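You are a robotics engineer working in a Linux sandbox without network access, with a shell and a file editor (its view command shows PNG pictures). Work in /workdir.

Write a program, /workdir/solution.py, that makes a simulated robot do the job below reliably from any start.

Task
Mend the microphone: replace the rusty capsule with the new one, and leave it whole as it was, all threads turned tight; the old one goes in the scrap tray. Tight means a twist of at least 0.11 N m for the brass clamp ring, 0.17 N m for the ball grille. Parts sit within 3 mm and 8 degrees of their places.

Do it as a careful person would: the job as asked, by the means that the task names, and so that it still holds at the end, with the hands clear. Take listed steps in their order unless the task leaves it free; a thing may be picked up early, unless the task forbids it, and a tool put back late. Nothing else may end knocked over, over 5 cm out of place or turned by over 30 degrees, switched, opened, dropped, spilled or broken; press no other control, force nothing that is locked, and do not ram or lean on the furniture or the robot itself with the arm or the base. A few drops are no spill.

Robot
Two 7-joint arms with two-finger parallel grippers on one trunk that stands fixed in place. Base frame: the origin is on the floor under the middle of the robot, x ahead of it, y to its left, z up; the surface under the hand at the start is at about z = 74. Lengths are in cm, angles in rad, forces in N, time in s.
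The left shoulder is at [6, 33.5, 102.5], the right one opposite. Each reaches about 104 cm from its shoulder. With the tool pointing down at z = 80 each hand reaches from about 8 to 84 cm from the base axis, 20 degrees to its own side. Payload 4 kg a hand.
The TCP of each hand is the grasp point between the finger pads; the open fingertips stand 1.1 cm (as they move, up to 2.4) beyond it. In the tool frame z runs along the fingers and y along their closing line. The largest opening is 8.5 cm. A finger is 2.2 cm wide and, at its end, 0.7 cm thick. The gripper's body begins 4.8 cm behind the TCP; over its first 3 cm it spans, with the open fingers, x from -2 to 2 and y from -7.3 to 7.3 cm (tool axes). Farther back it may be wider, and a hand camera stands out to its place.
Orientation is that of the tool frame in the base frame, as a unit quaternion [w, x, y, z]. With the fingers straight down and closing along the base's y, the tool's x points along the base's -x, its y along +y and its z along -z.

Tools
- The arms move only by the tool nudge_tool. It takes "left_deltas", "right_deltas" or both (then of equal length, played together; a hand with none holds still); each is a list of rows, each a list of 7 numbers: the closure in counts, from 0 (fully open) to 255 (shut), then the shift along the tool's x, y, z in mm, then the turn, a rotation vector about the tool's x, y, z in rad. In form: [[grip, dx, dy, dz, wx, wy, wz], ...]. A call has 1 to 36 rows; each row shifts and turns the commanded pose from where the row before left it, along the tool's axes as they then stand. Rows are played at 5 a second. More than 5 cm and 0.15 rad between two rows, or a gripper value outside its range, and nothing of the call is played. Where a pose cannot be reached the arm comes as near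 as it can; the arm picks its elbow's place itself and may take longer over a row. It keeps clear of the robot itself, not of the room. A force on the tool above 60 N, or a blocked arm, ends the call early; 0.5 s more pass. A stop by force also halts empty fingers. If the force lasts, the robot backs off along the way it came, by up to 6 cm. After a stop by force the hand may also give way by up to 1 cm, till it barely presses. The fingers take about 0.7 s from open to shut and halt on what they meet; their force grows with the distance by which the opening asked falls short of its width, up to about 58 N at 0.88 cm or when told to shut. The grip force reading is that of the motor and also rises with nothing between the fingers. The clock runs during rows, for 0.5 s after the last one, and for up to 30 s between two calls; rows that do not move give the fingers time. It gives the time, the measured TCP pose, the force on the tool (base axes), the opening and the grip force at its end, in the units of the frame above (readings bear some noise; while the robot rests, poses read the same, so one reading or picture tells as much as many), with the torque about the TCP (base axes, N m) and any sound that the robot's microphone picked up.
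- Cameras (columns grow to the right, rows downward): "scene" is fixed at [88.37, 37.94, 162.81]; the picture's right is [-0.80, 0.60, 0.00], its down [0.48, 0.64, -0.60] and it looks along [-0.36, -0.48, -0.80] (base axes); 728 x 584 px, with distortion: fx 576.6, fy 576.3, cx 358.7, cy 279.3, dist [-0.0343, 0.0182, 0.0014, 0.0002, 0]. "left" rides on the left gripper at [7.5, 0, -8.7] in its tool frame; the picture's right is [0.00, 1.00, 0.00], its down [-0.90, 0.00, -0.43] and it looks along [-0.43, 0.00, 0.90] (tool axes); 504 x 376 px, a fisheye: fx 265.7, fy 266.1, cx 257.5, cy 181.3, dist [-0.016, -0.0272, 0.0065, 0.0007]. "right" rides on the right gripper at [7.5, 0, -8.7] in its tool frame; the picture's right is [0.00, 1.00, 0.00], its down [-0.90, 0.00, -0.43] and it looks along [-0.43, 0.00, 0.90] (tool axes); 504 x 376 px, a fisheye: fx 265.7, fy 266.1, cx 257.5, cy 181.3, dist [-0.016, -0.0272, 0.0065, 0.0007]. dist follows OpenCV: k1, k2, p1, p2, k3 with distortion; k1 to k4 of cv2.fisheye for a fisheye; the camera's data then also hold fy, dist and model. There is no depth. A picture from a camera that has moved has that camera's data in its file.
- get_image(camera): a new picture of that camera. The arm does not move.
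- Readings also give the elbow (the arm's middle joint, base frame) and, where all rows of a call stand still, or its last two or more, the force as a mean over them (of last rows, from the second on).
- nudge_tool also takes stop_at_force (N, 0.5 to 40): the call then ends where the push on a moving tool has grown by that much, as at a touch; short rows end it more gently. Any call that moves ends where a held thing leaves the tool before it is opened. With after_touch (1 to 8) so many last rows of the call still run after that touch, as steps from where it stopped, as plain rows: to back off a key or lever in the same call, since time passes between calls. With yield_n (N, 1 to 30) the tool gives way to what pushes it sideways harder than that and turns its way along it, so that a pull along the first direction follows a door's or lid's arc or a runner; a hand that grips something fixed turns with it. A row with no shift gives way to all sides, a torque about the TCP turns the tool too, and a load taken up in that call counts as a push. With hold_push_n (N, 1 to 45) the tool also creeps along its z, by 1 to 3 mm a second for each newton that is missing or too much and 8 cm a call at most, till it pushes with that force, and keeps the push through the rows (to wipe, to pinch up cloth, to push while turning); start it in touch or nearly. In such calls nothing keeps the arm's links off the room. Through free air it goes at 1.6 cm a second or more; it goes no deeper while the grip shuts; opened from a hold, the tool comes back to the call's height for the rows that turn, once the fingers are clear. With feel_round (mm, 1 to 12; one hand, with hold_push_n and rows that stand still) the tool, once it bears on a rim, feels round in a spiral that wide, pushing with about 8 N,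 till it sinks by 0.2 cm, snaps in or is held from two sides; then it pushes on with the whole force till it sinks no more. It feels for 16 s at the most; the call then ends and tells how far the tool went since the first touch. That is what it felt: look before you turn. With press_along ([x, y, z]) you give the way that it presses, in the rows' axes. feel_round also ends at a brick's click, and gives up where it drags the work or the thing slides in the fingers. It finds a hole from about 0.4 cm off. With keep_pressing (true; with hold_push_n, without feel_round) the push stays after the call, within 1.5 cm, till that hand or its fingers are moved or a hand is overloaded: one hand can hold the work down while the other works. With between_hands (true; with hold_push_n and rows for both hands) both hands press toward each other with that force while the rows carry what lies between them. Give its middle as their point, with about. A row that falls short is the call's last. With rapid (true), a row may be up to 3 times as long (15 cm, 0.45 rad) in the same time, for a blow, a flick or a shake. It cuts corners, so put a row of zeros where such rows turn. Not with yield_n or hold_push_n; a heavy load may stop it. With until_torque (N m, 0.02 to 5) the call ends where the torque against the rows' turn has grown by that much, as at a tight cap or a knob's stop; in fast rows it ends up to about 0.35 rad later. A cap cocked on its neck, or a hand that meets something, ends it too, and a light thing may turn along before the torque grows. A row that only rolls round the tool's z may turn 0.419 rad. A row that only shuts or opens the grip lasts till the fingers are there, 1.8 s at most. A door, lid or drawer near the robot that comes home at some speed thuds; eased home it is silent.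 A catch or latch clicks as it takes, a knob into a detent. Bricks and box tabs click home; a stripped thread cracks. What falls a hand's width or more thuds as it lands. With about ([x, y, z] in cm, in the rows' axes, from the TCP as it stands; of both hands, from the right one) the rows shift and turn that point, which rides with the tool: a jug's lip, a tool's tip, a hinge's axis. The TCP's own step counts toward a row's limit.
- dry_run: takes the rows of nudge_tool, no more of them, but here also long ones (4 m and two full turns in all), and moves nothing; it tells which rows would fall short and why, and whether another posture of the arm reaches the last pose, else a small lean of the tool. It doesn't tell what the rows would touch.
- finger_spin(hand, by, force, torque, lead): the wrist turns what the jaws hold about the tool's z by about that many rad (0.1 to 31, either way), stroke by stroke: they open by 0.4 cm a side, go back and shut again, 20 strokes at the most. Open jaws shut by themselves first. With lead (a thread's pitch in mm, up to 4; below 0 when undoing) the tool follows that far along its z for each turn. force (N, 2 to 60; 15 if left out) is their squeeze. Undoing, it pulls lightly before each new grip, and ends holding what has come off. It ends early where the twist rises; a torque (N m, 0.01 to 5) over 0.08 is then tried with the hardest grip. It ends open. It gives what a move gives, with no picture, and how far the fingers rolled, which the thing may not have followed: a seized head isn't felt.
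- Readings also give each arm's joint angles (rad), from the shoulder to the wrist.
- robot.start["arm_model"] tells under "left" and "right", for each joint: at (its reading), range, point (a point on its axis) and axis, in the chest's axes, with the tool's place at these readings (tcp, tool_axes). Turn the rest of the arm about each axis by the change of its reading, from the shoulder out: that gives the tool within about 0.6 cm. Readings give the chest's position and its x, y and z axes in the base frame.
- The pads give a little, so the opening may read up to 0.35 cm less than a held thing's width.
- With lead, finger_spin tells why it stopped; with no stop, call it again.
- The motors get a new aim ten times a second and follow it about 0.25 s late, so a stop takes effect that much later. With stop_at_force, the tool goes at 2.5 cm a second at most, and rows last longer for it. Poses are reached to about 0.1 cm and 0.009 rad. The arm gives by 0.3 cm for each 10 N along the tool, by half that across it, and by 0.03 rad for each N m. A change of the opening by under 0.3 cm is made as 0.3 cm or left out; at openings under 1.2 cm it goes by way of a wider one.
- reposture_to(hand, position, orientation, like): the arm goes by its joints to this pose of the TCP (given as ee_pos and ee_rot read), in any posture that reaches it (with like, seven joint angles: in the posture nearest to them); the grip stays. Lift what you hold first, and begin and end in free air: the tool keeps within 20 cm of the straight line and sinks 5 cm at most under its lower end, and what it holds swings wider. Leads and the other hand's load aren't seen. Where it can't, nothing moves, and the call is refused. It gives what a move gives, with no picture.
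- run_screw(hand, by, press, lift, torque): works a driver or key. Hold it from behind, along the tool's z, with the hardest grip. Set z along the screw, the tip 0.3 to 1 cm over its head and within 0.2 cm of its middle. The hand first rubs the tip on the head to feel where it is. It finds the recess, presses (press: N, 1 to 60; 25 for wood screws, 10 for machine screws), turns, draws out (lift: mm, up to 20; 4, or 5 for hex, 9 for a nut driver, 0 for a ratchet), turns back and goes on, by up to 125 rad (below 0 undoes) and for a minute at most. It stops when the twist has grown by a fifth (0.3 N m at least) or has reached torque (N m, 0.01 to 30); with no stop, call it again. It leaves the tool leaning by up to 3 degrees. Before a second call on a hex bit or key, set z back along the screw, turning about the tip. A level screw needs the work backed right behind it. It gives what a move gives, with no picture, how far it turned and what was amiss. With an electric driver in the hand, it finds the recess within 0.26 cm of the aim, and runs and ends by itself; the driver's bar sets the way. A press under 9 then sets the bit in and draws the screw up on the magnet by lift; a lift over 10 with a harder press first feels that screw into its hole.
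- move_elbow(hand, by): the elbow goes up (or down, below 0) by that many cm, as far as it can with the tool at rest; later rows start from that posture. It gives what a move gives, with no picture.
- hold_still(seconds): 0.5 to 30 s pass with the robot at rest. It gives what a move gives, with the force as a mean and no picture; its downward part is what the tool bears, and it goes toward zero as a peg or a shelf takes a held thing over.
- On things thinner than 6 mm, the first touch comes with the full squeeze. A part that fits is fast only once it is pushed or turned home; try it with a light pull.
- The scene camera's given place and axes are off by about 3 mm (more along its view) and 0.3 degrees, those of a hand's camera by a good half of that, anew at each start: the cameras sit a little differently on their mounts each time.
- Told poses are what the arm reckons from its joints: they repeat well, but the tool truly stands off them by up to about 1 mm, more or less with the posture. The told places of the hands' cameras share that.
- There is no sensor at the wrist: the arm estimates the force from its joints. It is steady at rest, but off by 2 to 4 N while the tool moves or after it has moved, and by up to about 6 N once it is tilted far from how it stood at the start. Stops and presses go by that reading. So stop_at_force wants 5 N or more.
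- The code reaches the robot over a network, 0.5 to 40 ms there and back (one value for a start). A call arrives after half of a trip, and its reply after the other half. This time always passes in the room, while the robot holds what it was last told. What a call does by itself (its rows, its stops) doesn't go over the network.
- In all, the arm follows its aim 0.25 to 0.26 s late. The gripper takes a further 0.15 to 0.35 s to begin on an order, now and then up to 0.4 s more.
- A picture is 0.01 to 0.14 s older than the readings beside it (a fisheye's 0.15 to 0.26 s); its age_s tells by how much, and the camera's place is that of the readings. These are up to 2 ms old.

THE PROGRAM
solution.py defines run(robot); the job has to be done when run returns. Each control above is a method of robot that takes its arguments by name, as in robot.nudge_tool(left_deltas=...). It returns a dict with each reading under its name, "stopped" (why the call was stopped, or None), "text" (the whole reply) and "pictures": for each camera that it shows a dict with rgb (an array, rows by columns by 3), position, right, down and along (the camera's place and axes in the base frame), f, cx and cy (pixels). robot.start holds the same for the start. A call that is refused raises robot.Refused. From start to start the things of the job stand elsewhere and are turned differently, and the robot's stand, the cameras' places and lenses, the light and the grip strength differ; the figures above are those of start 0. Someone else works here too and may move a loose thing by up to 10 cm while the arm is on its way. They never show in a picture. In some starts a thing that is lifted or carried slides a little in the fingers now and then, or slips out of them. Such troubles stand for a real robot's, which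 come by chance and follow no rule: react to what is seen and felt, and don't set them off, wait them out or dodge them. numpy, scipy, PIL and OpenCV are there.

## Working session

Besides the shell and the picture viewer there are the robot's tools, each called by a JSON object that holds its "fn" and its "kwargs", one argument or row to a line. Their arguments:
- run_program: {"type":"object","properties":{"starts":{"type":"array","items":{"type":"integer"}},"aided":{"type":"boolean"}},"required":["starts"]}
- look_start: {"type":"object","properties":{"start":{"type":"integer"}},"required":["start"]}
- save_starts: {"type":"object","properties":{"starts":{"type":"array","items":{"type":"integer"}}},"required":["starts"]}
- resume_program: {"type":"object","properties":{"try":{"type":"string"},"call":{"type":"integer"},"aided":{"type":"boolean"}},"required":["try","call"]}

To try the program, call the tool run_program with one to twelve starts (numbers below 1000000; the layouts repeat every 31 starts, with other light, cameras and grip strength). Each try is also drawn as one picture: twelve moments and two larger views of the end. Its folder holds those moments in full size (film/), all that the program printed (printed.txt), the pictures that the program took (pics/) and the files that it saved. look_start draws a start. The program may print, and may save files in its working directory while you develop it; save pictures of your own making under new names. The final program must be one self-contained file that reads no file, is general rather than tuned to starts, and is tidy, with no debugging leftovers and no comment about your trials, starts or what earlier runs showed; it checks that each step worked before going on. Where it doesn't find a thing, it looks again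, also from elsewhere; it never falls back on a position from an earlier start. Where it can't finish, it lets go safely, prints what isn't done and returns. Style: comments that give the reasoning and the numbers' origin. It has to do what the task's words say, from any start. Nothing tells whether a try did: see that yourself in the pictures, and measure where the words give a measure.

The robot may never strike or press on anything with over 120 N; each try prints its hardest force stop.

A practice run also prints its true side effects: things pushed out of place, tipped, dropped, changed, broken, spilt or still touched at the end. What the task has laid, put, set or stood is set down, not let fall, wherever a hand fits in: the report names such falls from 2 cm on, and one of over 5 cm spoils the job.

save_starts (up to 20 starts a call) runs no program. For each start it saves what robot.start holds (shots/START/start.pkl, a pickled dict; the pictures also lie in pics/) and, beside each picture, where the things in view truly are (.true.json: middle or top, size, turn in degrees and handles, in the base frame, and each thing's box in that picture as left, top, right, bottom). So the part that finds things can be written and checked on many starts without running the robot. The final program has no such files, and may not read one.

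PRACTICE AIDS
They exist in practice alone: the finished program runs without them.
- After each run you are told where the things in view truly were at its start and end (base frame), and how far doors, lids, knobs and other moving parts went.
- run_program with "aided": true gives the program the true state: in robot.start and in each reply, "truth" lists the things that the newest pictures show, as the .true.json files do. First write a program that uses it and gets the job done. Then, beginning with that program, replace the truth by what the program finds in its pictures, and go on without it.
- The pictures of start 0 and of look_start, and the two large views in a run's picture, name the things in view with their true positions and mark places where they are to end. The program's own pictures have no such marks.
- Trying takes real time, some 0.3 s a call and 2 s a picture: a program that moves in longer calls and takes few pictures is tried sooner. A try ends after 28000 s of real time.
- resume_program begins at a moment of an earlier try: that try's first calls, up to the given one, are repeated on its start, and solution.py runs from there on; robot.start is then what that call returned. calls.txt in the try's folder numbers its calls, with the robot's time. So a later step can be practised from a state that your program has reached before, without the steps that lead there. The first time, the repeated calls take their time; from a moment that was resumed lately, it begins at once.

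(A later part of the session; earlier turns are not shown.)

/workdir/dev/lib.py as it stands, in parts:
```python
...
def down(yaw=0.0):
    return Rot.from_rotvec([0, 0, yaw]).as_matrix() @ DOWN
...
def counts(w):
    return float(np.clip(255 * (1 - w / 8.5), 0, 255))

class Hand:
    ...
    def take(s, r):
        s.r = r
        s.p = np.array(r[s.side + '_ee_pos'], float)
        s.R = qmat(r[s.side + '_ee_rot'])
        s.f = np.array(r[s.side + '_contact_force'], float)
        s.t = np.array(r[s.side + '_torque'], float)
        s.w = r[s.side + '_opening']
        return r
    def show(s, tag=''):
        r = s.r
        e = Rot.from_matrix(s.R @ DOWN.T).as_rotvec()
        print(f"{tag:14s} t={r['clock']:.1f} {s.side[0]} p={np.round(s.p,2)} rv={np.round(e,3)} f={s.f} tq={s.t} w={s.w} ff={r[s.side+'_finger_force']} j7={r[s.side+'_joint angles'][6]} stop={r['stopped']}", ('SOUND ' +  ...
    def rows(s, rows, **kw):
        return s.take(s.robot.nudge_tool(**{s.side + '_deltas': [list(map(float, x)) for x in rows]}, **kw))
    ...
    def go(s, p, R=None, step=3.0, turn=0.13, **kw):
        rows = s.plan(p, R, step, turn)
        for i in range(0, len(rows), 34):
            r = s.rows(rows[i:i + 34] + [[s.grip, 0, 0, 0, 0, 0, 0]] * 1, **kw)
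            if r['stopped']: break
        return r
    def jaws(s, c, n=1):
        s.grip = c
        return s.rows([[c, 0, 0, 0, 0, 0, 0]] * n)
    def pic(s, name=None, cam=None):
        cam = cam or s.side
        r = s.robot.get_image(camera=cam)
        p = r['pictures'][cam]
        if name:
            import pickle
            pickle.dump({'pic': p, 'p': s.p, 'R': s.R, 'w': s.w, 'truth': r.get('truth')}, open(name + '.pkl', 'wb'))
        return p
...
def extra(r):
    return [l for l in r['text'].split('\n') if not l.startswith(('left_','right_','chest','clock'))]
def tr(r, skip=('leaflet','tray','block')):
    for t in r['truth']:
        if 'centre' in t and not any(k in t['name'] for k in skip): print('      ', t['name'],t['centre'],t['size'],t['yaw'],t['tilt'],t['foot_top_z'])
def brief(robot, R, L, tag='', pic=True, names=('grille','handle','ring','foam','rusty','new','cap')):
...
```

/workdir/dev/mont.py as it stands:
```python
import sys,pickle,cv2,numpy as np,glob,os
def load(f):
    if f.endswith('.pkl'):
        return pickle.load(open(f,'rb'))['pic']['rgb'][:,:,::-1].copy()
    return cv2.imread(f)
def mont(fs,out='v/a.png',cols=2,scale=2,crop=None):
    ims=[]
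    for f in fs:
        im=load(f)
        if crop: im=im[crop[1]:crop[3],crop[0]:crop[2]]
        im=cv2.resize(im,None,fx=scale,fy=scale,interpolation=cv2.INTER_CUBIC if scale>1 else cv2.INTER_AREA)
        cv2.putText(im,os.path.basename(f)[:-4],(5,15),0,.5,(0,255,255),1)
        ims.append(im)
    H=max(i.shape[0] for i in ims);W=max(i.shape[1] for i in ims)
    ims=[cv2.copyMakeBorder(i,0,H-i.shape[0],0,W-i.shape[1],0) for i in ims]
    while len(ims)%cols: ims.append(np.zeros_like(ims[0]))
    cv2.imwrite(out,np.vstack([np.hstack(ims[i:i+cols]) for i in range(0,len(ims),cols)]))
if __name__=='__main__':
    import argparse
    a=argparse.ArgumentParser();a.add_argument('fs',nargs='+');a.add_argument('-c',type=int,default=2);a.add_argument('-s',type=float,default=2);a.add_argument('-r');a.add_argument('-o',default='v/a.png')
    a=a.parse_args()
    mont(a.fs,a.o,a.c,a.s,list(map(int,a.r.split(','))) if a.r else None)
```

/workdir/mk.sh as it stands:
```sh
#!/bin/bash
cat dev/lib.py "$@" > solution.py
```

View /workdir/v/a.png

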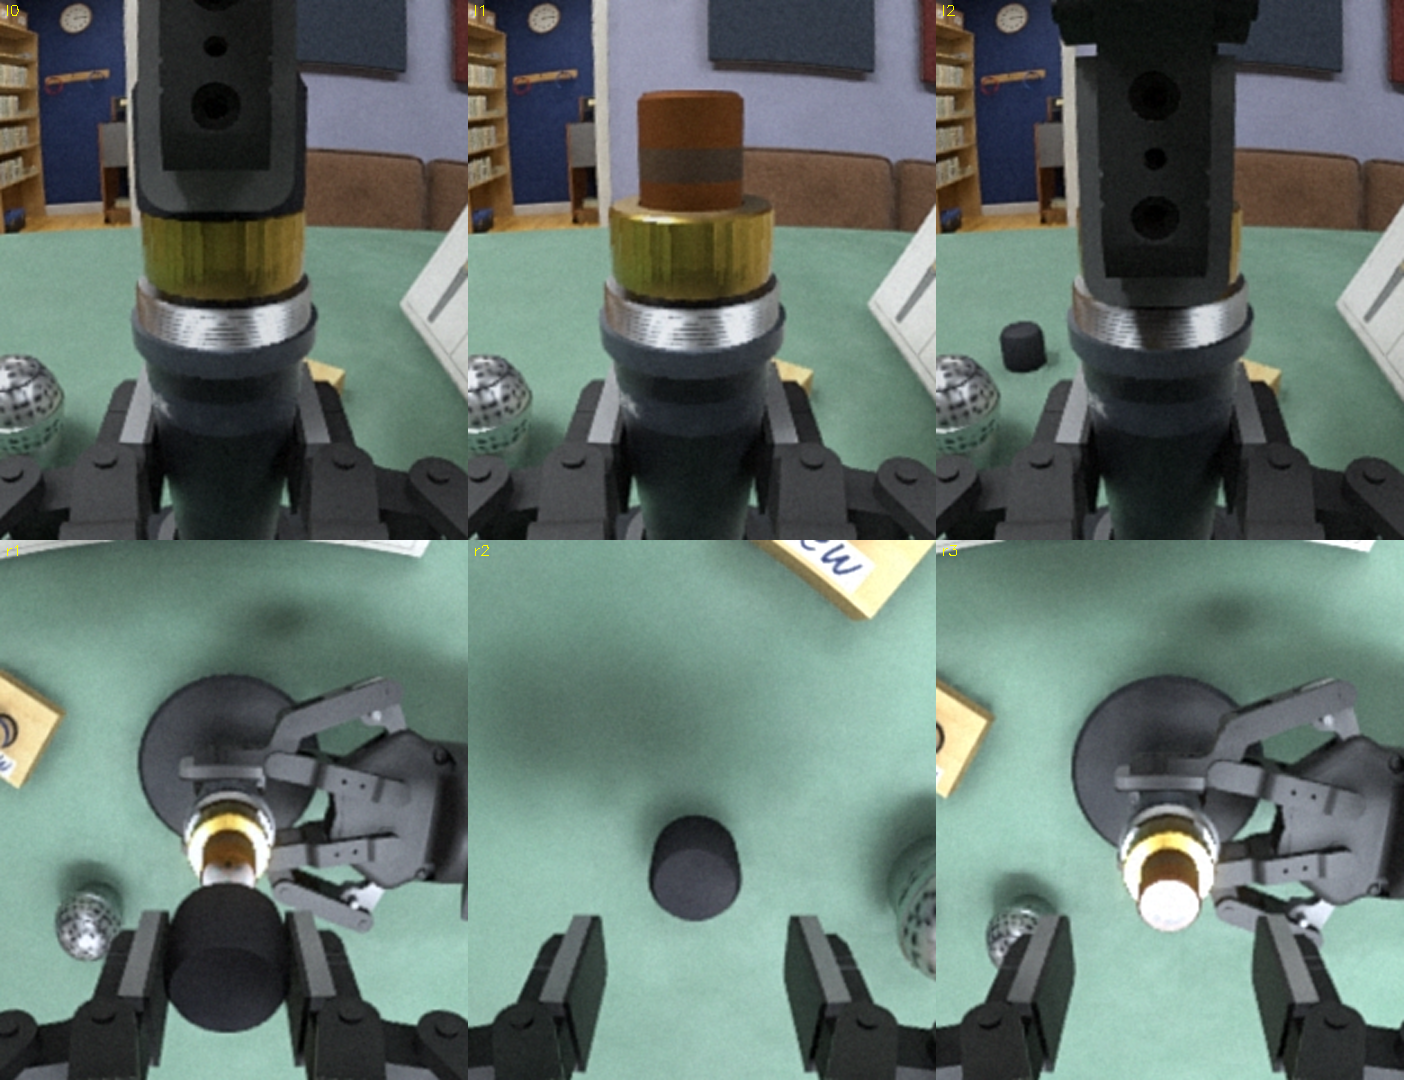

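```bash
cd /workdir && cat > dev/e3.py <<'EOF'
def run(robot):
    R = Hand(robot, 'right'); L = Hand(robot, 'left'); L.grip = 255
    R.grip = counts(2.5)
    for i in range(3):
        R.rows([[R.grip,0,0,-3,0,0,0]]*3); brief(robot,R,L,'lift', pic=i%2, names=('ring','rusty'))
    R.go([59.0,-4.05,97], down(0)); L.pic('l0'); R.pic('r0')
    R.go([63, -27, 97], down()); 
    R.go([63, -27, 78], down()); 
    R.go([63, -27, 75], down(), step=0.2, stop_at_force=5); R.show('down')
    R.jaws(counts(5)); R.go([63, -27, 80]); R.pic('r1'); R.go([63, -27, 97]);R.go([59.0, -4.05, 95]);
    R.go([59.0,-4.05,91.6]); R.jaws(counts(1.4)); brief(robot,R,L,'grip', pic=False)
    for i in range(8):
        R.rows([[R.grip,0,0,-.7,0,0,0]]*3); brief(robot,R,L,'lift', pic=i%2, names=('rusty',))
    R.go([59,-4.05,93.5], down(1.0)); L.pic('l1');R.go([59,-4.05,93.5], down(-1.57)); L.pic('l2');
    R.go([59.0,-4.05,95], down(0)); R.go([65,-4.05,93], down(0)); R.pic('r2')
EOF
./mk.sh dev/e3.py
```

```text
(no output)
```

{"fn": "resume_program", "kwargs": {
  "try": "009_start0",
  "call": 149,
  "aided": true
}}

```text
start 0: the program ran to its end; ended at 214 s after 36 calls; force stops 0; side effects: mr handle is still touched; picture: runs/010_start0/film.png
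truly, at the start (base frame, cm): new capsule middle [55.9, -19.2, 76.7], turned 54.0 degrees; ball grille middle [59.0, -4.0, 89.7], turned 90.0 degrees; scrap tray top [57.3, 21.6, 74.4], turned 82.0 degrees; microphone leaflet middle [33.9, -12.4, 87.3], turned 89.0 degrees; microphone handle middle [59.0, -4.0, 82.0], turned 90.0 degrees; scrap tray middle [57.3, 21.6, 75.2], turned 82.0 degrees
truly, at the end (base frame, cm): black pop filter middle [68.9, -24.0, 75.4], turned 100.0 degrees; new capsule middle [55.9, -19.2, 76.7], turned 54.0 degrees; brass clamp ring middle [63.1, -27.0, 74.7], turned -119.0 degrees; ball grille middle [70.1, -14.1, 76.9], turned -148.0 degrees; rusty capsule middle [59.0, -4.0, 89.3], turned 97.0 degrees; microphone handle middle [59.0, -4.0, 82.0], turned 91.0 degrees; service stand middle [59.0, -4.0, 76.8], turned 90.0 degrees; capsule block middle [55.9, -19.2, 74.9], turned 54.0 degrees; microphone leaflet middle [33.9, -12.4, 87.3], turned 89.0 degrees; scrap tray middle [57.3, 21.6, 75.2], turned 82.0 degrees
lift t=178 p=[59.02 -4.04 91.49] yaw=0.42 f=[-0.9  1.5 -2.8] tz=-0.09 w=3.08 ff=28.2 |L f=[ 2.5 -1.3  2.2] tz=-0.12 
lift t=179 p=[59.03 -4.03 92.46] yaw=0.42 f=[-0.9  0.7  0.4] tz=0.2 w=3.08 ff=29.2 |L f=[ 2.3 -0.3  1.9] tz=-0.22  [ring [59.1, -4.0, 90.7] y-95 t0] [rus [59.0, -4.0, 89.3] y91 t0]
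lift t=181 p=[59.04 -4.05 93.37] yaw=0.42 f=[-1.2 -1.6 -0.7] tz=-0.01 w=3.08 ff=29.0 |L f=[ 2.  -0.3  1.8] tz=-0.22 
down           t=189.2 r p=[ 63.08 -26.96  76.46] rv=[ 0.     0.004 -0.004] f=[0.5 0.2 0.7] tq=[-0.05  0.01  0.14] w=3.08 ff=28.9 j7=2.304 stop=stopped in row 11 (right hand): the force on the tool changed by as much as was asked; the commanded pose now lies on the row's line, as far along as the tool got 
grip t=198 p=[58.96 -4.06 91.7 ] yaw=-0.00 f=[-1.4  3.3  2.7] tz=0.2 w=1.96 ff=25.0 |L f=[ 1.5 -1.5  1.6] tz=-0.17 
lift t=199 p=[58.99 -4.07 91.73] yaw=-0.00 f=[-1.3  3.4 -2.1] tz=0.18 w=1.96 ff=24.9 |L f=[ 1.8 -1.   3.2] tz=-0.19 
lift t=200 p=[59.01 -4.03 91.83] yaw=-0.00 f=[-1.1  2.1 -4.4] tz=0.19 w=1.96 ff=25.1 |L f=[ 1.  -0.3  5.8] tz=-0.1  [rus [59.0, -4.1, 89.5] y91 t0]
lift t=201 p=[59.   -4.03 92.01] yaw=-0.00 f=[-1.3  1.6 -7.1] tz=0.19 w=1.96 ff=25.0 |L f=[ 0.4 -0.4  8.1] tz=-0.03 
lift t=202 p=[58.97 -4.1  92.16] yaw=-0.00 f=[ -2.3   2.3 -10.3] tz=0.17 w=1.96 ff=24.6 |L f=[ 1.6 -2.1  9.1] tz=-0.2  [rus [59.0, -4.1, 89.8] y91 t0]
lift t=204 p=[58.97 -4.06 92.26] yaw=-0.00 f=[ -2.    1.9 -12.1] tz=0.17 w=1.96 ff=25.2 |L f=[ 1.3 -2.2 11. ] tz=-0.17 
lift t=205 p=[58.99 -4.04 92.37] yaw=-0.00 f=[ -2.1   2.  -13.6] tz=0.17 w=1.96 ff=25.0 |L f=[ 1.2 -1.8 12.4] tz=-0.22  [rus [59.0, -4.1, 90.0] y91 t0]
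lift t=206 p=[59.02 -4.08 92.47] yaw=-0.00 f=[ -2.1   2.4 -16.8] tz=0.2 w=1.96 ff=24.7 |L f=[ 1.7 -2.9 14.4] tz=-0.23 
lift t=207 p=[59.01 -4.08 92.59] yaw=-0.00 f=[ -1.7   1.3 -17.2] tz=0.16 w=1.96 ff=24.9 |L f=[ 0.9 -2.5 16.2] tz=-0.24  [rus [59.0, -4.1, 90.2] y91 t0]
```

```bash
cd /workdir && D=$(ls -d runs/*|tail -1); python3 dev/mont.py $D/l0.pkl $D/l1.pkl $D/l2.pkl $D/r0.pkl $D/r1.pkl $D/r2.pkl -s 2.2 -c 3 -r 150,0,370,280; tail -1 $D/calls.txt
```

```text
185 213.7 s get_image
```

View /workdir/v/a.png

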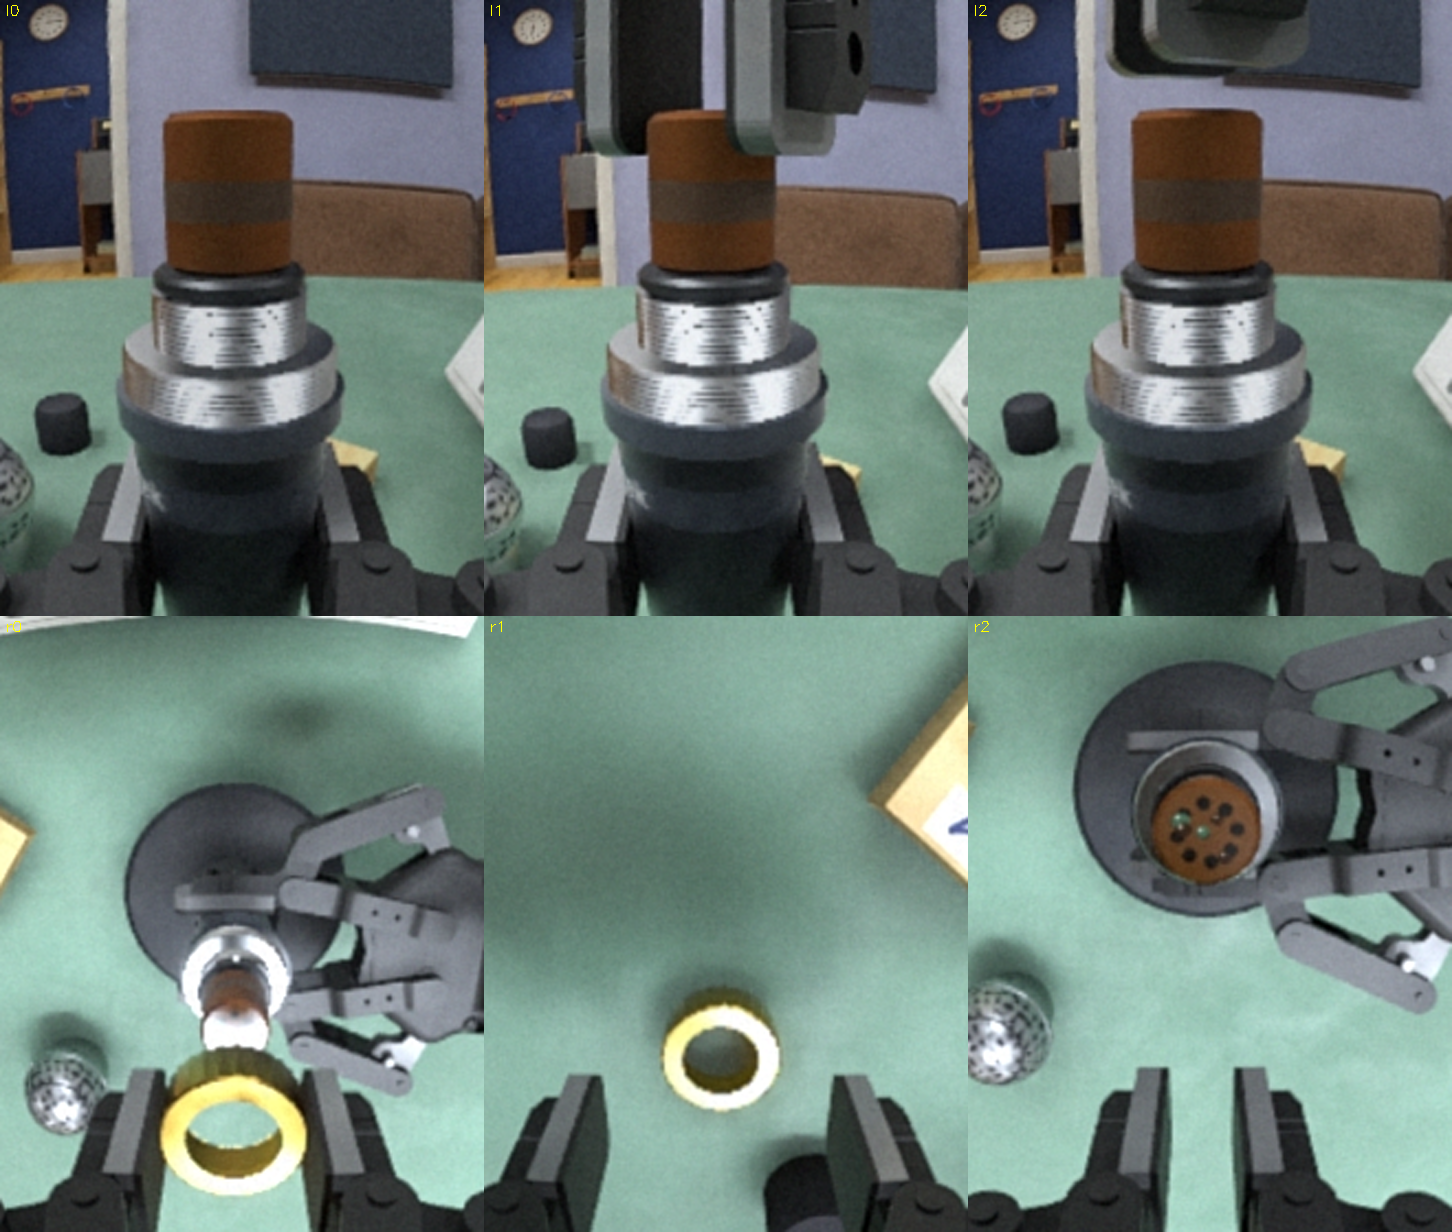

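```bash
cd /workdir && cat > dev/e3.py <<'EOF'
def run(robot):
    R = Hand(robot, 'right'); L = Hand(robot, 'left'); L.grip = 255
    R.jaws(counts(4)); R.go([59.0, -4.05, 95]);
    R.go([59.0,-4.05,91.3]); R.jaws(255); brief(robot,R,L,'grip', pic=False)
    n = 0
    for i in range(14):
        r = robot.nudge_tool(right_deltas=[[255,0,0,-.7,0,0,0]]*3, left_deltas=[[255,-.7,0,0,0,0,0]]*3); R.take(r); n += 1
        brief(robot,R,L,'lift', pic=i%2, names=('rusty','handle'))
        if i > 2 and R.f[2] > -5: break
    r = robot.nudge_tool(right_deltas=[[255,0,0,-.7,0,0,0]]*3*n, left_deltas=[[255,.7,0,0,0,0,0]]*3*n); R.take(r)
    brief(robot,R,L,'out', names=('rusty','handle'))
    R.go([59,-4.05,94], down(0.0)); L.pic('l0'); R.go([59,-4.05,94], down(-1.57)); L.pic('l1'); R.go([59,-4.05,94], down(-0.8)); L.pic('l2')
    R.go([59.0,-4.05,95], down(0)); R.pic('r0'); R.go([63,-4.05,93], down(0)); R.pic('r1');R.go([66.3,-4.05,87], down(0)); R.pic('r2')
EOF
./mk.sh dev/e3.py
```

```text
(no output)
```

{"fn": "resume_program", "kwargs": {
  "try": "010_start0",
  "call": 185,
  "aided": true
}}

```text
start 0: the program ran to its end; ended at 239 s after 24 calls; force stops 0; side effects: mr handle is still touched; mr old is still touched; picture: runs/011_start0/film.png
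truly, at the start (base frame, cm): new capsule middle [55.9, -19.2, 76.7], turned 54.0 degrees; ball grille middle [59.0, -4.0, 89.7], turned 90.0 degrees; scrap tray top [57.3, 21.6, 74.4], turned 82.0 degrees; microphone leaflet middle [33.9, -12.4, 87.3], turned 89.0 degrees; microphone handle middle [59.0, -4.0, 82.0], turned 90.0 degrees; scrap tray middle [57.3, 21.6, 75.2], turned 82.0 degrees
truly, at the end (base frame, cm): black pop filter middle [68.9, -24.0, 75.4], turned 100.0 degrees; new capsule middle [55.9, -19.2, 76.7], turned 54.0 degrees; brass clamp ring middle [63.1, -27.0, 74.7], turned -119.0 degrees; ball grille middle [70.1, -14.1, 76.9], turned -148.0 degrees; rusty capsule middle [66.2, -4.1, 85.0], turned 98.0 degrees; microphone handle middle [59.0, -4.0, 82.0], turned 91.0 degrees; service stand middle [59.0, -4.0, 76.8], turned 90.0 degrees; capsule block middle [55.9, -19.2, 74.9], turned 54.0 degrees; microphone leaflet middle [33.9, -12.4, 87.3], turned 89.0 degrees; scrap tray middle [57.3, 21.6, 75.2], turned 82.0 degrees
grip t=219 p=[58.96 -4.02 91.33] yaw=0.00 f=[-0.7  0.8  1.1] tz=0.17 w=1.92 ff=57.7 |L f=[ 2.4 -1.3  0.6] tz=-0.32 
lift t=220 p=[58.96 -4.03 91.32] yaw=0.00 f=[-0.3  0.6 -3.7] tz=0.17 w=1.92 ff=57.5 |L f=[ 1.9 -0.8  4.2] tz=-0.32 
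lift t=221 p=[58.97 -4.02 91.35] yaw=0.00 f=[ 0.   0.7 -8.8] tz=0.17 w=1.92 ff=57.5 |L f=[ 1.7 -0.4  8. ] tz=-0.32  [rus [59.0, -4.1, 89.3] y97 t0] [handle [59.0, -4.0, 82.0] y91 t0]
lift t=222 p=[59.02 -3.99 91.39] yaw=0.00 f=[  0.2   0.6 -12.3] tz=0.16 w=1.92 ff=57.5 |L f=[ 1.   0.2 11.8] tz=-0.32 
lift t=224 p=[58.98 -3.99 91.99] yaw=0.00 f=[-0.9  0.2  3. ] tz=0.04 w=1.92 ff=57.8 |L f=[ 2.  -0.1 14.7] tz=-0.35 ['heard: pop'] [rus [59.0, -4.0, 90.0] y98 t1] [handle [59.0, -4.0, 82.0] y91 t0]
out t=228 p=[58.95 -4.02 93.02] yaw=0.00 f=[ 1.4  1.2 -1.6] tz=0.06 w=1.92 ff=57.8 |L f=[ 3.4 -1.1  1.7] tz=-0.28  [rus [59.0, -4.1, 91.0] y98 t1] [handle [59.0, -4.0, 82.0] y91 t0]
```

```bash
cd /workdir && D=$(ls -d runs/*|tail -1); python3 dev/mont.py $D/l0.pkl $D/l1.pkl $D/l2.pkl $D/r0.pkl $D/r1.pkl $D/r2.pkl -s 2.2 -c 3 -r 150,0,370,240; tail -1 $D/calls.txt
```

```text
209 238.5 s get_image
```

View /workdir/v/a.png

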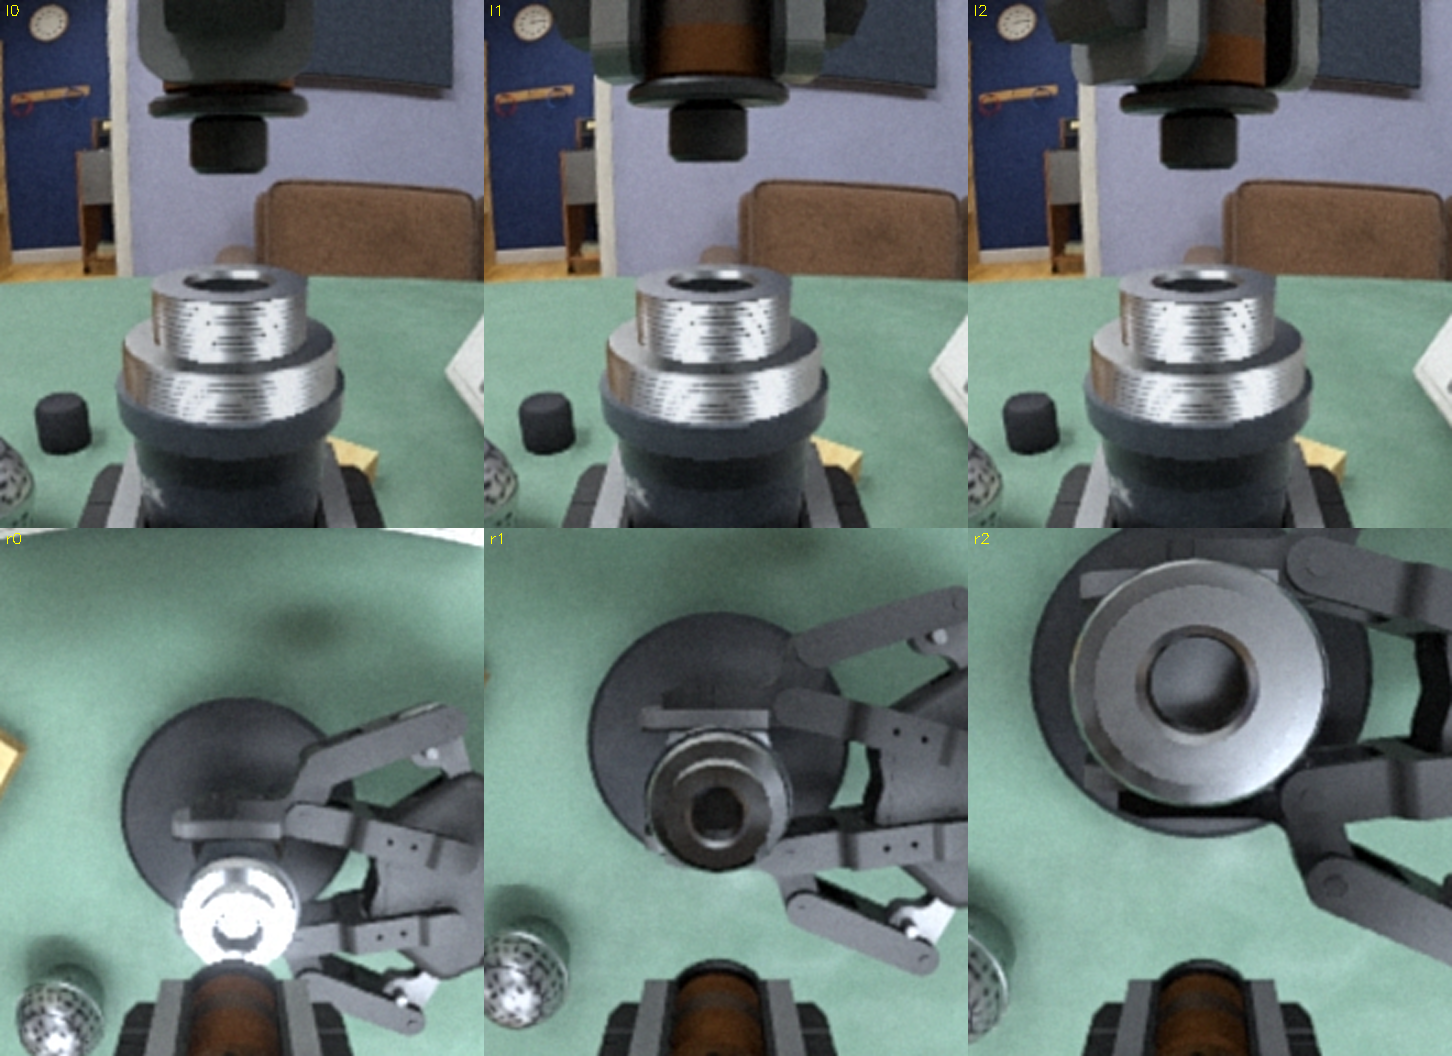

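```bash
cd /workdir && cat > dev/e3.py <<'EOF'
def run(robot):
    R = Hand(robot, 'right'); L = Hand(robot, 'left'); L.grip = 255; R.grip = 255
    R.go([66.3,-4.05,97]); R.go([55,-32,97]); R.go([55,-32,79]); R.go([55,-32,76], step=0.2, stop_at_force=5); R.show('down'); R.jaws(counts(5)); R.go([55,-32,84]);
    R.go([55.9,-19.2,84]); R.go([55.9,-19.2,78.9]); R.jaws(255); R.show('grip')
    R.go([55.9,-19.2,81], step=0.3); R.show('lift'); R.pic('r0'); tr(robot.get_image(camera='right'), ('leaf','tray','grille','stand','handle'))
    R.go([55.9,-19.2,95]); R.go([59,-4.03,95]); R.go([59,-4.03,93]); L.pic('l0')
    for i in range(16):
        R.rows([[255,0,0,.8,0,0,0]]*2); brief(robot,R,L,'push', pic=i%3==0, names=('new',))
        if R.f[2] > 35: break
    L.pic('l1')
EOF
./mk.sh dev/e3.py
```

```text
(no output)
```

{"fn": "resume_program", "kwargs": {
  "try": "011_start0",
  "call": 209,
  "aided": true
}}

```text
start 0: the program ran to its end; ended at 276 s after 39 calls; force stops 0; side effects: mr handle is still touched; mr new is still touched; picture: runs/012_start0/film.png
truly, at the start (base frame, cm): new capsule middle [55.9, -19.2, 76.7], turned 54.0 degrees; ball grille middle [59.0, -4.0, 89.7], turned 90.0 degrees; scrap tray top [57.3, 21.6, 74.4], turned 82.0 degrees; microphone leaflet middle [33.9, -12.4, 87.3], turned 89.0 degrees; microphone handle middle [59.0, -4.0, 82.0], turned 90.0 degrees; scrap tray middle [57.3, 21.6, 75.2], turned 82.0 degrees
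truly, at the end (base frame, cm): black pop filter middle [68.9, -24.0, 75.4], turned 100.0 degrees; new capsule middle [59.0, -4.0, 89.4], turned 53.0 degrees; brass clamp ring middle [63.1, -27.0, 74.7], turned -119.0 degrees; ball grille middle [70.1, -14.1, 76.9], turned -148.0 degrees; rusty capsule middle [55.0, -32.0, 75.8], turned 99.0 degrees; microphone handle middle [59.0, -4.0, 82.0], turned 91.0 degrees; service stand middle [59.0, -4.0, 76.8], turned 90.0 degrees; capsule block middle [55.9, -19.2, 74.9], turned 54.0 degrees; microphone leaflet middle [33.9, -12.4, 87.3], turned 89.0 degrees; scrap tray middle [57.3, 21.6, 75.2], turned 82.0 degrees
1.5] tq=[-0.17 -0.1   0.13] w=1.96 ff=57.9 j7=2.009 stop=None 
       black pop filter [68.9, -24.0, 75.4] [3.2, 3.2, 2.7] 100.0 0 [74.0, 76.7]
       new capsule [55.9, -19.3, 78.9] [2.4, 2.4, 3.6] 54.0 0 [77.1, 80.7]
       brass clamp ring [63.1, -27.0, 74.7] [3.1, 3.1, 1.4] -119.0 0 [74.0, 75.4]
       rusty capsule [55.0, -32.0, 75.8] [2.4, 2.4, 3.6] 99.0 0 [74.0, 77.6]
       capsule block [55.9, -19.2, 74.9] [6.0, 6.0, 1.8] 54.0 0 [74.0, 75.8]
push t=262 p=[59.04 -4.01 92.87] yaw=0.00 f=[-2.1  2.3  1. ] tz=0.12 w=1.96 ff=57.4 |L f=[ 2.2 -1.2  0.8] tz=-0.22  [new [59.0, -4.1, 90.8] y54 t0]
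push t=263 p=[59.05 -4.01 92.65] yaw=0.00 f=[-1.1  0.2 -0.2] tz=0.21 w=1.96 ff=57.7 |L f=[ 2.2 -1.1  0.9] tz=-0.22 
push t=264 p=[59.05 -4.01 92.51] yaw=0.00 f=[-0.9  0.1 -1.2] tz=0.25 w=1.96 ff=57.7 |L f=[ 2.2 -1.1  0.8] tz=-0.21 
push t=265 p=[59.03 -3.99 92.38] yaw=0.00 f=[ 1.  -0.2 -0.2] tz=0.21 w=1.96 ff=57.3 |L f=[ 2.2 -1.2  0.8] tz=-0.22  [new [59.0, -4.0, 90.3] y54 t0]
push t=266 p=[59.04 -3.98 92.23] yaw=0.00 f=[-0.7  0.5  0.7] tz=0.13 w=1.96 ff=57.7 |L f=[ 2.3 -1.2  0.9] tz=-0.22 
push t=266 p=[59.02 -4.01 92.07] yaw=0.00 f=[-1.6  0.6  1.6] tz=0.14 w=1.96 ff=57.6 |L f=[ 2.2 -1.1  0.9] tz=-0.22 
push t=267 p=[59.05 -3.98 91.92] yaw=0.00 f=[-0.9  0.9  1.9] tz=0.18 w=1.96 ff=57.6 |L f=[ 2.2 -1.2  0.8] tz=-0.22  [new [59.0, -4.0, 89.8] y54 t0]
push t=268 p=[59.03 -3.98 91.68] yaw=0.00 f=[0.6 2.8 0.2] tz=0.04 w=1.96 ff=57.1 |L f=[ 2.2 -1.1  0.9] tz=-0.22 
push t=269 p=[59.03 -3.99 91.57] yaw=0.00 f=[ 0.4  0.5 -0.2] tz=0.12 w=1.96 ff=57.5 |L f=[ 2.2 -1.1  0.9] tz=-0.21 
push t=270 p=[59.02 -3.98 91.54] yaw=0.00 f=[-0.4  0.6  2.5] tz=0.12 w=1.96 ff=58.0 |L f=[ 2.2 -1.2  0.8] tz=-0.21  [new [59.0, -4.0, 89.4] y54 t0]
push t=271 p=[59.04 -3.97 91.53] yaw=0.00 f=[-0.9  0.2  6.1] tz=0.13 w=1.96 ff=57.7 |L f=[ 2.4 -1.2  0.7] tz=-0.21 
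push t=272 p=[59.05 -3.95 91.53] yaw=0.00 f=[-1.   0.   7.4] tz=0.13 w=1.96 ff=57.5 |L f=[ 2.4 -1.   0.5] tz=-0.21 
push t=273 p=[59.08 -3.9  91.51] yaw=0.00 f=[-1.9  0.2 10.9] tz=0.13 w=1.96 ff=57.6 |L f=[ 2.7 -1.3  0.6] tz=-0.23  [new [59.0, -4.0, 89.4] y54 t0]
push t=274 p=[59.07 -3.92 91.51] yaw=0.00 f=[-2.1  0.3 12. ] tz=0.13 w=1.96 ff=57.2 |L f=[ 2.6 -1.1  0.2] tz=-0.28 
push t=275 p=[59.08 -3.92 91.51] yaw=0.00 f=[-2.1  0.2 15.1] tz=0.13 w=1.96 ff=57.6 |L f=[ 2.9 -1.3  0.3] tz=-0.34 
push t=276 p=[59.08 -3.92 91.5 ] yaw=0.00 f=[-2.7  0.1 16.6] tz=0.14 w=1.96 ff=57.9 |L f=[ 3.3 -1.4 -0.4] tz=-0.26  [new [59.0, -4.0, 89.4] y53 t0]
```

```bash
cd /workdir && D=$(ls -d runs/*|tail -1); python3 dev/mont.py $D/l0.pkl $D/l1.pkl $D/r0.pkl -s 2 -c 3 -r 150,0,370,280; tail -1 $D/calls.txt; head -12 $D/printed.txt | cut -c1-200
```

```text
248 275.6 s get_image
down           t=247.2 r p=[ 54.97 -31.97  77.82] rv=[ 0.    -0.002  0.   ] f=[-0.1  1.9  1.9] tq=[-0.39  0.06  0.1 ] w=1.92 ff=57.6 j7=2.162 stop=stopped in row 8 (right hand): the force on the tool 
grip           t=254.1 r p=[ 55.93 -19.15  78.81] rv=[ 0.    -0.004  0.   ] f=[-2.3  1.4 -0.3] tq=[-0.3 -0.4  0.2] w=1.96 ff=57.9 j7=1.991 stop=None 
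lift           t=256.4 r p=[ 55.94 -19.28  81.02] rv=[ 0.    -0.004  0.   ] f=[-0.6  1.1  1.5] tq=[-0.17 -0.1   0.13] w=1.96 ff=57.9 j7=2.009 stop=None 
       black pop filter [68.9, -24.0, 75.4] [3.2, 3.2, 2.7] 100.0 0 [74.0, 76.7]
       new capsule [55.9, -19.3, 78.9] [2.4, 2.4, 3.6] 54.0 0 [77.1, 80.7]
       brass clamp ring [63.1, -27.0, 74.7] [3.1, 3.1, 1.4] -119.0 0 [74.0, 75.4]
       rusty capsule [55.0, -32.0, 75.8] [2.4, 2.4, 3.6] 99.0 0 [74.0, 77.6]
       capsule block [55.9, -19.2, 74.9] [6.0, 6.0, 1.8] 54.0 0 [74.0, 75.8]
push t=262 p=[59.04 -4.01 92.87] yaw=0.00 f=[-2.1  2.3  1. ] tz=0.12 w=1.96 ff=57.4 |L f=[ 2.2 -1.2  0.8] tz=-0.22  [new [59.0, -4.1, 90.8] y54 t0]
push t=263 p=[59.05 -4.01 92.65] yaw=0.00 f=[-1.1  0.2 -0.2] tz=0.21 w=1.96 ff=57.7 |L f=[ 2.2 -1.1  0.9] tz=-0.22 
push t=264 p=[59.05 -4.01 92.51] yaw=0.00 f=[-0.9  0.1 -1.2] tz=0.25 w=1.96 ff=57.7 |L f=[ 2.2 -1.1  0.8] tz=-0.21 
push t=265 p=[59.03 -3.99 92.38] yaw=0.00 f=[ 1.  -0.2 -0.2] tz=0.21 w=1.96 ff=57.3 |L f=[ 2.2 -1.2  0.8] tz=-0.22  [new [59.0, -4.0, 90.3] y54 t0]
```

View /workdir/v/a.png

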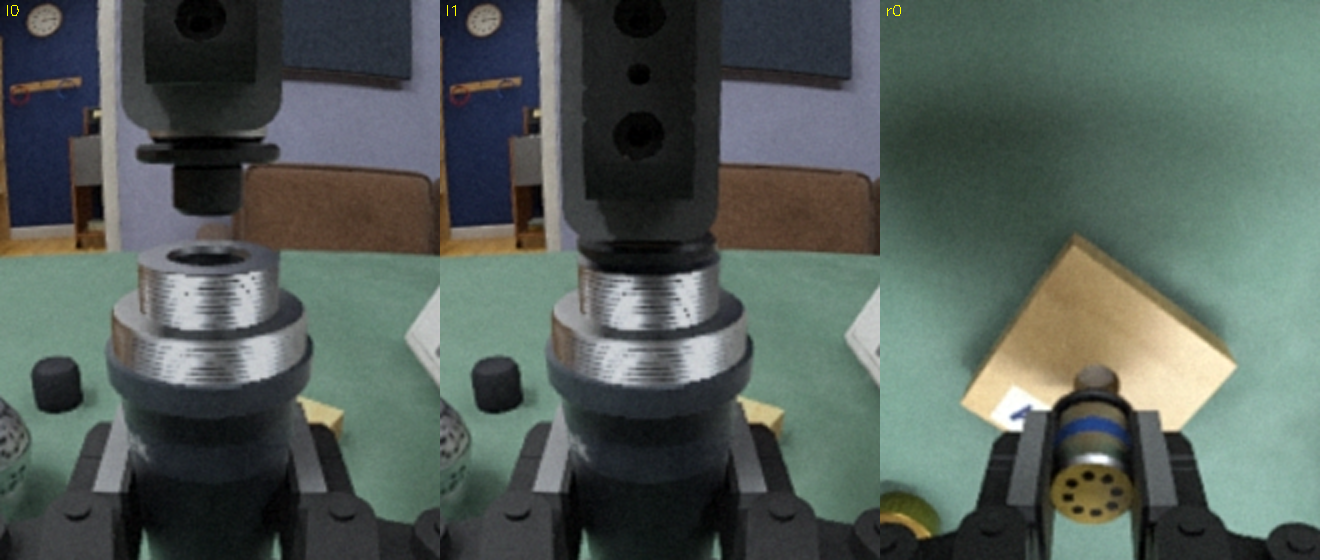

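```bash
cd /workdir && cat > dev/e3.py <<'EOF'
def run(robot):
    R = Hand(robot, 'right'); L = Hand(robot, 'left'); L.grip = 255; R.grip = 255
    n=0
    for i in range(8):
        R.rows([[255,0,0,.8,0,0,0]]*2); n+=1; brief(robot,R,L,'push', pic=i%2==0, names=('new',))
        if R.f[2] > 40 or 'click' in R.r['text']: break
    R.rows([[255,0,0,-.8,0,0,0]]*2*(n+6)); brief(robot,R,L,'back', names=('new',))
    R.rows([[255,0,0,-.8,0,0,0]]*3); brief(robot,R,L,'pull', names=('new',))
    R.rows([[255,0,0,.8,0,0,0]]*3);
    R.jaws(counts(5)); R.go([59,-4,97]); L.pic('l0')
    R.go([63.1,-27,97]); R.go([63.1,-27,76.6]); R.jaws(counts(2.4)); R.go([63.1,-27,97]); R.go([59,-4.03,95]); R.go([59,-4.03,94]); L.pic('l1')
    R.go([59,-4.03,91.2], step=0.3); brief(robot,R,L,'near', names=('ring',))
    for i in range(6):
        R.rows([[R.grip,0,0,.8,0,0,0]]*2); brief(robot,R,L,'push', names=('ring',))
        if R.f[2] > 5: break
EOF
./mk.sh dev/e3.py
```

```text
(no output)
```

{"fn": "resume_program", "kwargs": {
  "try": "012_start0",
  "call": 248,
  "aided": true
}}

```text
start 0: the program ran to its end; ended at 313 s after 41 calls; force stops 0; side effects: mr handle is still touched; mr ring is still touched; picture: runs/013_start0/film.png
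truly, at the start (base frame, cm): new capsule middle [55.9, -19.2, 76.7], turned 54.0 degrees; ball grille middle [59.0, -4.0, 89.7], turned 90.0 degrees; scrap tray top [57.3, 21.6, 74.4], turned 82.0 degrees; microphone leaflet middle [33.9, -12.4, 87.3], turned 89.0 degrees; microphone handle middle [59.0, -4.0, 82.0], turned 90.0 degrees; scrap tray middle [57.3, 21.6, 75.2], turned 82.0 degrees
truly, at the end (base frame, cm): black pop filter middle [68.9, -24.0, 75.4], turned 100.0 degrees; new capsule middle [59.0, -4.1, 89.3], turned 48.0 degrees; brass clamp ring middle [59.0, -4.1, 88.5], turned -120.0 degrees; ball grille middle [70.1, -14.1, 76.9], turned -148.0 degrees; rusty capsule middle [55.0, -32.0, 75.8], turned 99.0 degrees; microphone handle middle [59.0, -4.1, 82.0], turned 91.0 degrees; service stand middle [59.0, -4.0, 76.8], turned 90.0 degrees; capsule block middle [55.9, -19.2, 74.9], turned 54.0 degrees; microphone leaflet middle [33.9, -12.4, 87.3], turned 89.0 degrees; scrap tray middle [57.3, 21.6, 75.2], turned 82.0 degrees
push t=276 p=[59.03 -3.96 91.42] yaw=0.00 f=[-3.7 -0.8 18.2] tz=0.1 w=1.92 ff=57.1 |L f=[ 3.4 -0.9  0. ] tz=-0.31 ['heard: snap'] [new [59.0, -4.0, 89.3] y53 t0]
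push t=277 p=[59.02 -3.98 91.42] yaw=0.00 f=[-2.5 -0.8 19.8] tz=0.16 w=1.92 ff=58.1 |L f=[ 3.2 -1.   0. ] tz=-0.26 
push t=278 p=[59.04 -3.95 91.42] yaw=0.00 f=[-3.  -2.2 21.6] tz=0.16 w=1.92 ff=57.4 |L f=[ 3.6 -1.  -0.1] tz=-0.24  [new [59.0, -4.0, 89.3] y53 t0]
push t=279 p=[59.04 -3.94 91.42] yaw=0.00 f=[-2.8 -2.3 25.2] tz=0.14 w=1.92 ff=58.0 |L f=[ 3.5 -1.  -0.2] tz=-0.23 
push t=280 p=[59.02 -3.97 91.42] yaw=0.00 f=[-1.8 -2.2 25.7] tz=0.12 w=1.92 ff=58.0 |L f=[ 3.8 -1.1 -0.5] tz=-0.23  [new [59.0, -4.0, 89.3] y53 t0]
push t=281 p=[59.03 -3.95 91.41] yaw=0.00 f=[-3.4 -2.1 27.3] tz=0.11 w=1.92 ff=58.0 |L f=[ 4.3 -1.1 -1. ] tz=-0.24 
push t=282 p=[59.03 -3.96 91.37] yaw=0.00 f=[-4.  -2.6 28.2] tz=0.13 w=1.92 ff=57.8 |L f=[ 4.5 -1.1 -1.3] tz=-0.26  [new [59.0, -4.0, 89.3] y52 t0]
push t=283 p=[59.07 -3.91 91.24] yaw=0.00 f=[-2.1 -1.4 28.7] tz=0.16 w=1.92 ff=58.0 |L f=[ 4.9 -0.8 -0.8] tz=-0.38 
back t=289 p=[59.06 -3.99 91.25] yaw=0.00 f=[ 1.2  2.4 -1.9] tz=-0.01 w=1.92 ff=58.1 |L f=[ 1.1 -1.9  2.2] tz=-0.23  [new [59.0, -4.0, 89.4] y48 t0]
pull t=290 p=[59.09 -3.97 91.41] yaw=0.00 f=[ 0.   2.1 -5.4] tz=0.05 w=1.92 ff=58.0 |L f=[ 1.6 -1.9  4.6] tz=-0.25  [new [59.0, -4.0, 89.5] y48 t0]
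near t=308 p=[59.   -4.09 91.12] yaw=0.00 f=[-0.4  2.5 -1.1] tz=0.07 w=3.04 ff=36.0 |L f=[ 2.5 -2.2  0.8] tz=-0.23  [ring [59.0, -4.1, 89.2] y-120 t0]
push t=309 p=[59.02 -4.07 91.02] yaw=0.00 f=[-1.4  2.4 -0.9] tz=0.13 w=3.04 ff=35.9 |L f=[ 2.5 -2.2  1. ] tz=-0.23  [ring [59.0, -4.1, 89.1] y-120 t0]
push t=310 p=[59.   -4.06 90.9 ] yaw=0.00 f=[0.2 2.2 0.6] tz=0.15 w=3.04 ff=36.7 |L f=[ 2.3 -1.9  0.8] tz=-0.24  [ring [59.0, -4.1, 89.0] y-120 t0]
push t=310 p=[58.99 -4.07 90.64] yaw=0.00 f=[-1.5  0.5  0.4] tz=0.08 w=3.04 ff=36.2 |L f=[ 2.3 -1.9  0.8] tz=-0.23  [ring [59.0, -4.1, 88.7] y-120 t0]
push t=311 p=[58.94 -4.08 90.43] yaw=-0.00 f=[ 0.9  3.6 -0.4] tz=0.1 w=3.04 ff=36.1 |L f=[ 1.3 -2.2  2.6] tz=-0.21  [ring [59.0, -4.1, 88.5] y-120 t0]
push t=312 p=[59.   -4.04 90.42] yaw=-0.00 f=[0.2 2.2 3.6] tz=0.12 w=3.04 ff=36.3 |L f=[ 2.3 -2.2  1.8] tz=-0.21  [ring [59.0, -4.1, 88.5] y-120 t0]
push t=313 p=[58.99 -4.07 90.43] yaw=0.00 f=[1.  3.6 5.4] tz=0.11 w=3.04 ff=36.5 |L f=[ 2.3 -2.5  1.6] tz=-0.16  [ring [59.0, -4.1, 88.5] y-120 t0]
```

```bash
cd /workdir && D=$(ls -d runs/*|tail -1); tail -1 $D/calls.txt; head -4 $D/printed.txt | cut -c1-200
```

```text
289 313.2 s get_image
push t=276 p=[59.03 -3.96 91.42] yaw=0.00 f=[-3.7 -0.8 18.2] tz=0.1 w=1.92 ff=57.1 |L f=[ 3.4 -0.9  0. ] tz=-0.31 ['heard: snap'] [new [59.0, -4.0, 89.3] y53 t0]
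push t=277 p=[59.02 -3.98 91.42] yaw=0.00 f=[-2.5 -0.8 19.8] tz=0.16 w=1.92 ff=58.1 |L f=[ 3.2 -1.   0. ] tz=-0.26 
push t=278 p=[59.04 -3.95 91.42] yaw=0.00 f=[-3.  -2.2 21.6] tz=0.16 w=1.92 ff=57.4 |L f=[ 3.6 -1.  -0.1] tz=-0.24  [new [59.0, -4.0, 89.3] y53 t0]
push t=279 p=[59.04 -3.94 91.42] yaw=0.00 f=[-2.8 -2.3 25.2] tz=0.14 w=1.92 ff=58.0 |L f=[ 3.5 -1.  -0.2] tz=-0.23 
```

```bash
cd /workdir && cat > dev/e3.py <<'EOF'
def run(robot):
    R = Hand(robot, 'right'); L = Hand(robot, 'left'); L.grip = 255; R.grip = counts(2.4)
    N = ('ring','handle')
    for s in range(2):
        R.rows([[R.grip,0,0,0.06,0,0,0.41]]*13, until_torque=0.3); brief(robot,R,L,'turn', names=N)
        R.jaws(counts(4.2)); R.rows([[R.grip,0,0,0,0,0,-0.41]]*13); R.jaws(counts(2.4)); brief(robot,R,L,'grip', pic=False)
    for s in range(2):
      for i in range(26):
        R.rows([[R.grip,0,0,0.03,0,0,0.205]]*1); print(f"{R.t[2]:.2f}/{R.r['left_torque'][2]:.2f}", end=' ')
        if 'heard' in R.r['text'] or R.r['stopped']: print(extra(R.r))
        if i % 4 == 3 or R.t[2] > 0.4: brief(robot,R,L,'turn', names=N)
        if abs(R.t[2]) > 0.9: return
      R.jaws(counts(4.2)); R.rows([[R.grip,0,0,0,0,0,-0.41]]*13); R.jaws(255); brief(robot,R,L,'grip', pic=False)
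EOF
./mk.sh dev/e3.py
```

```text
(no output)
```

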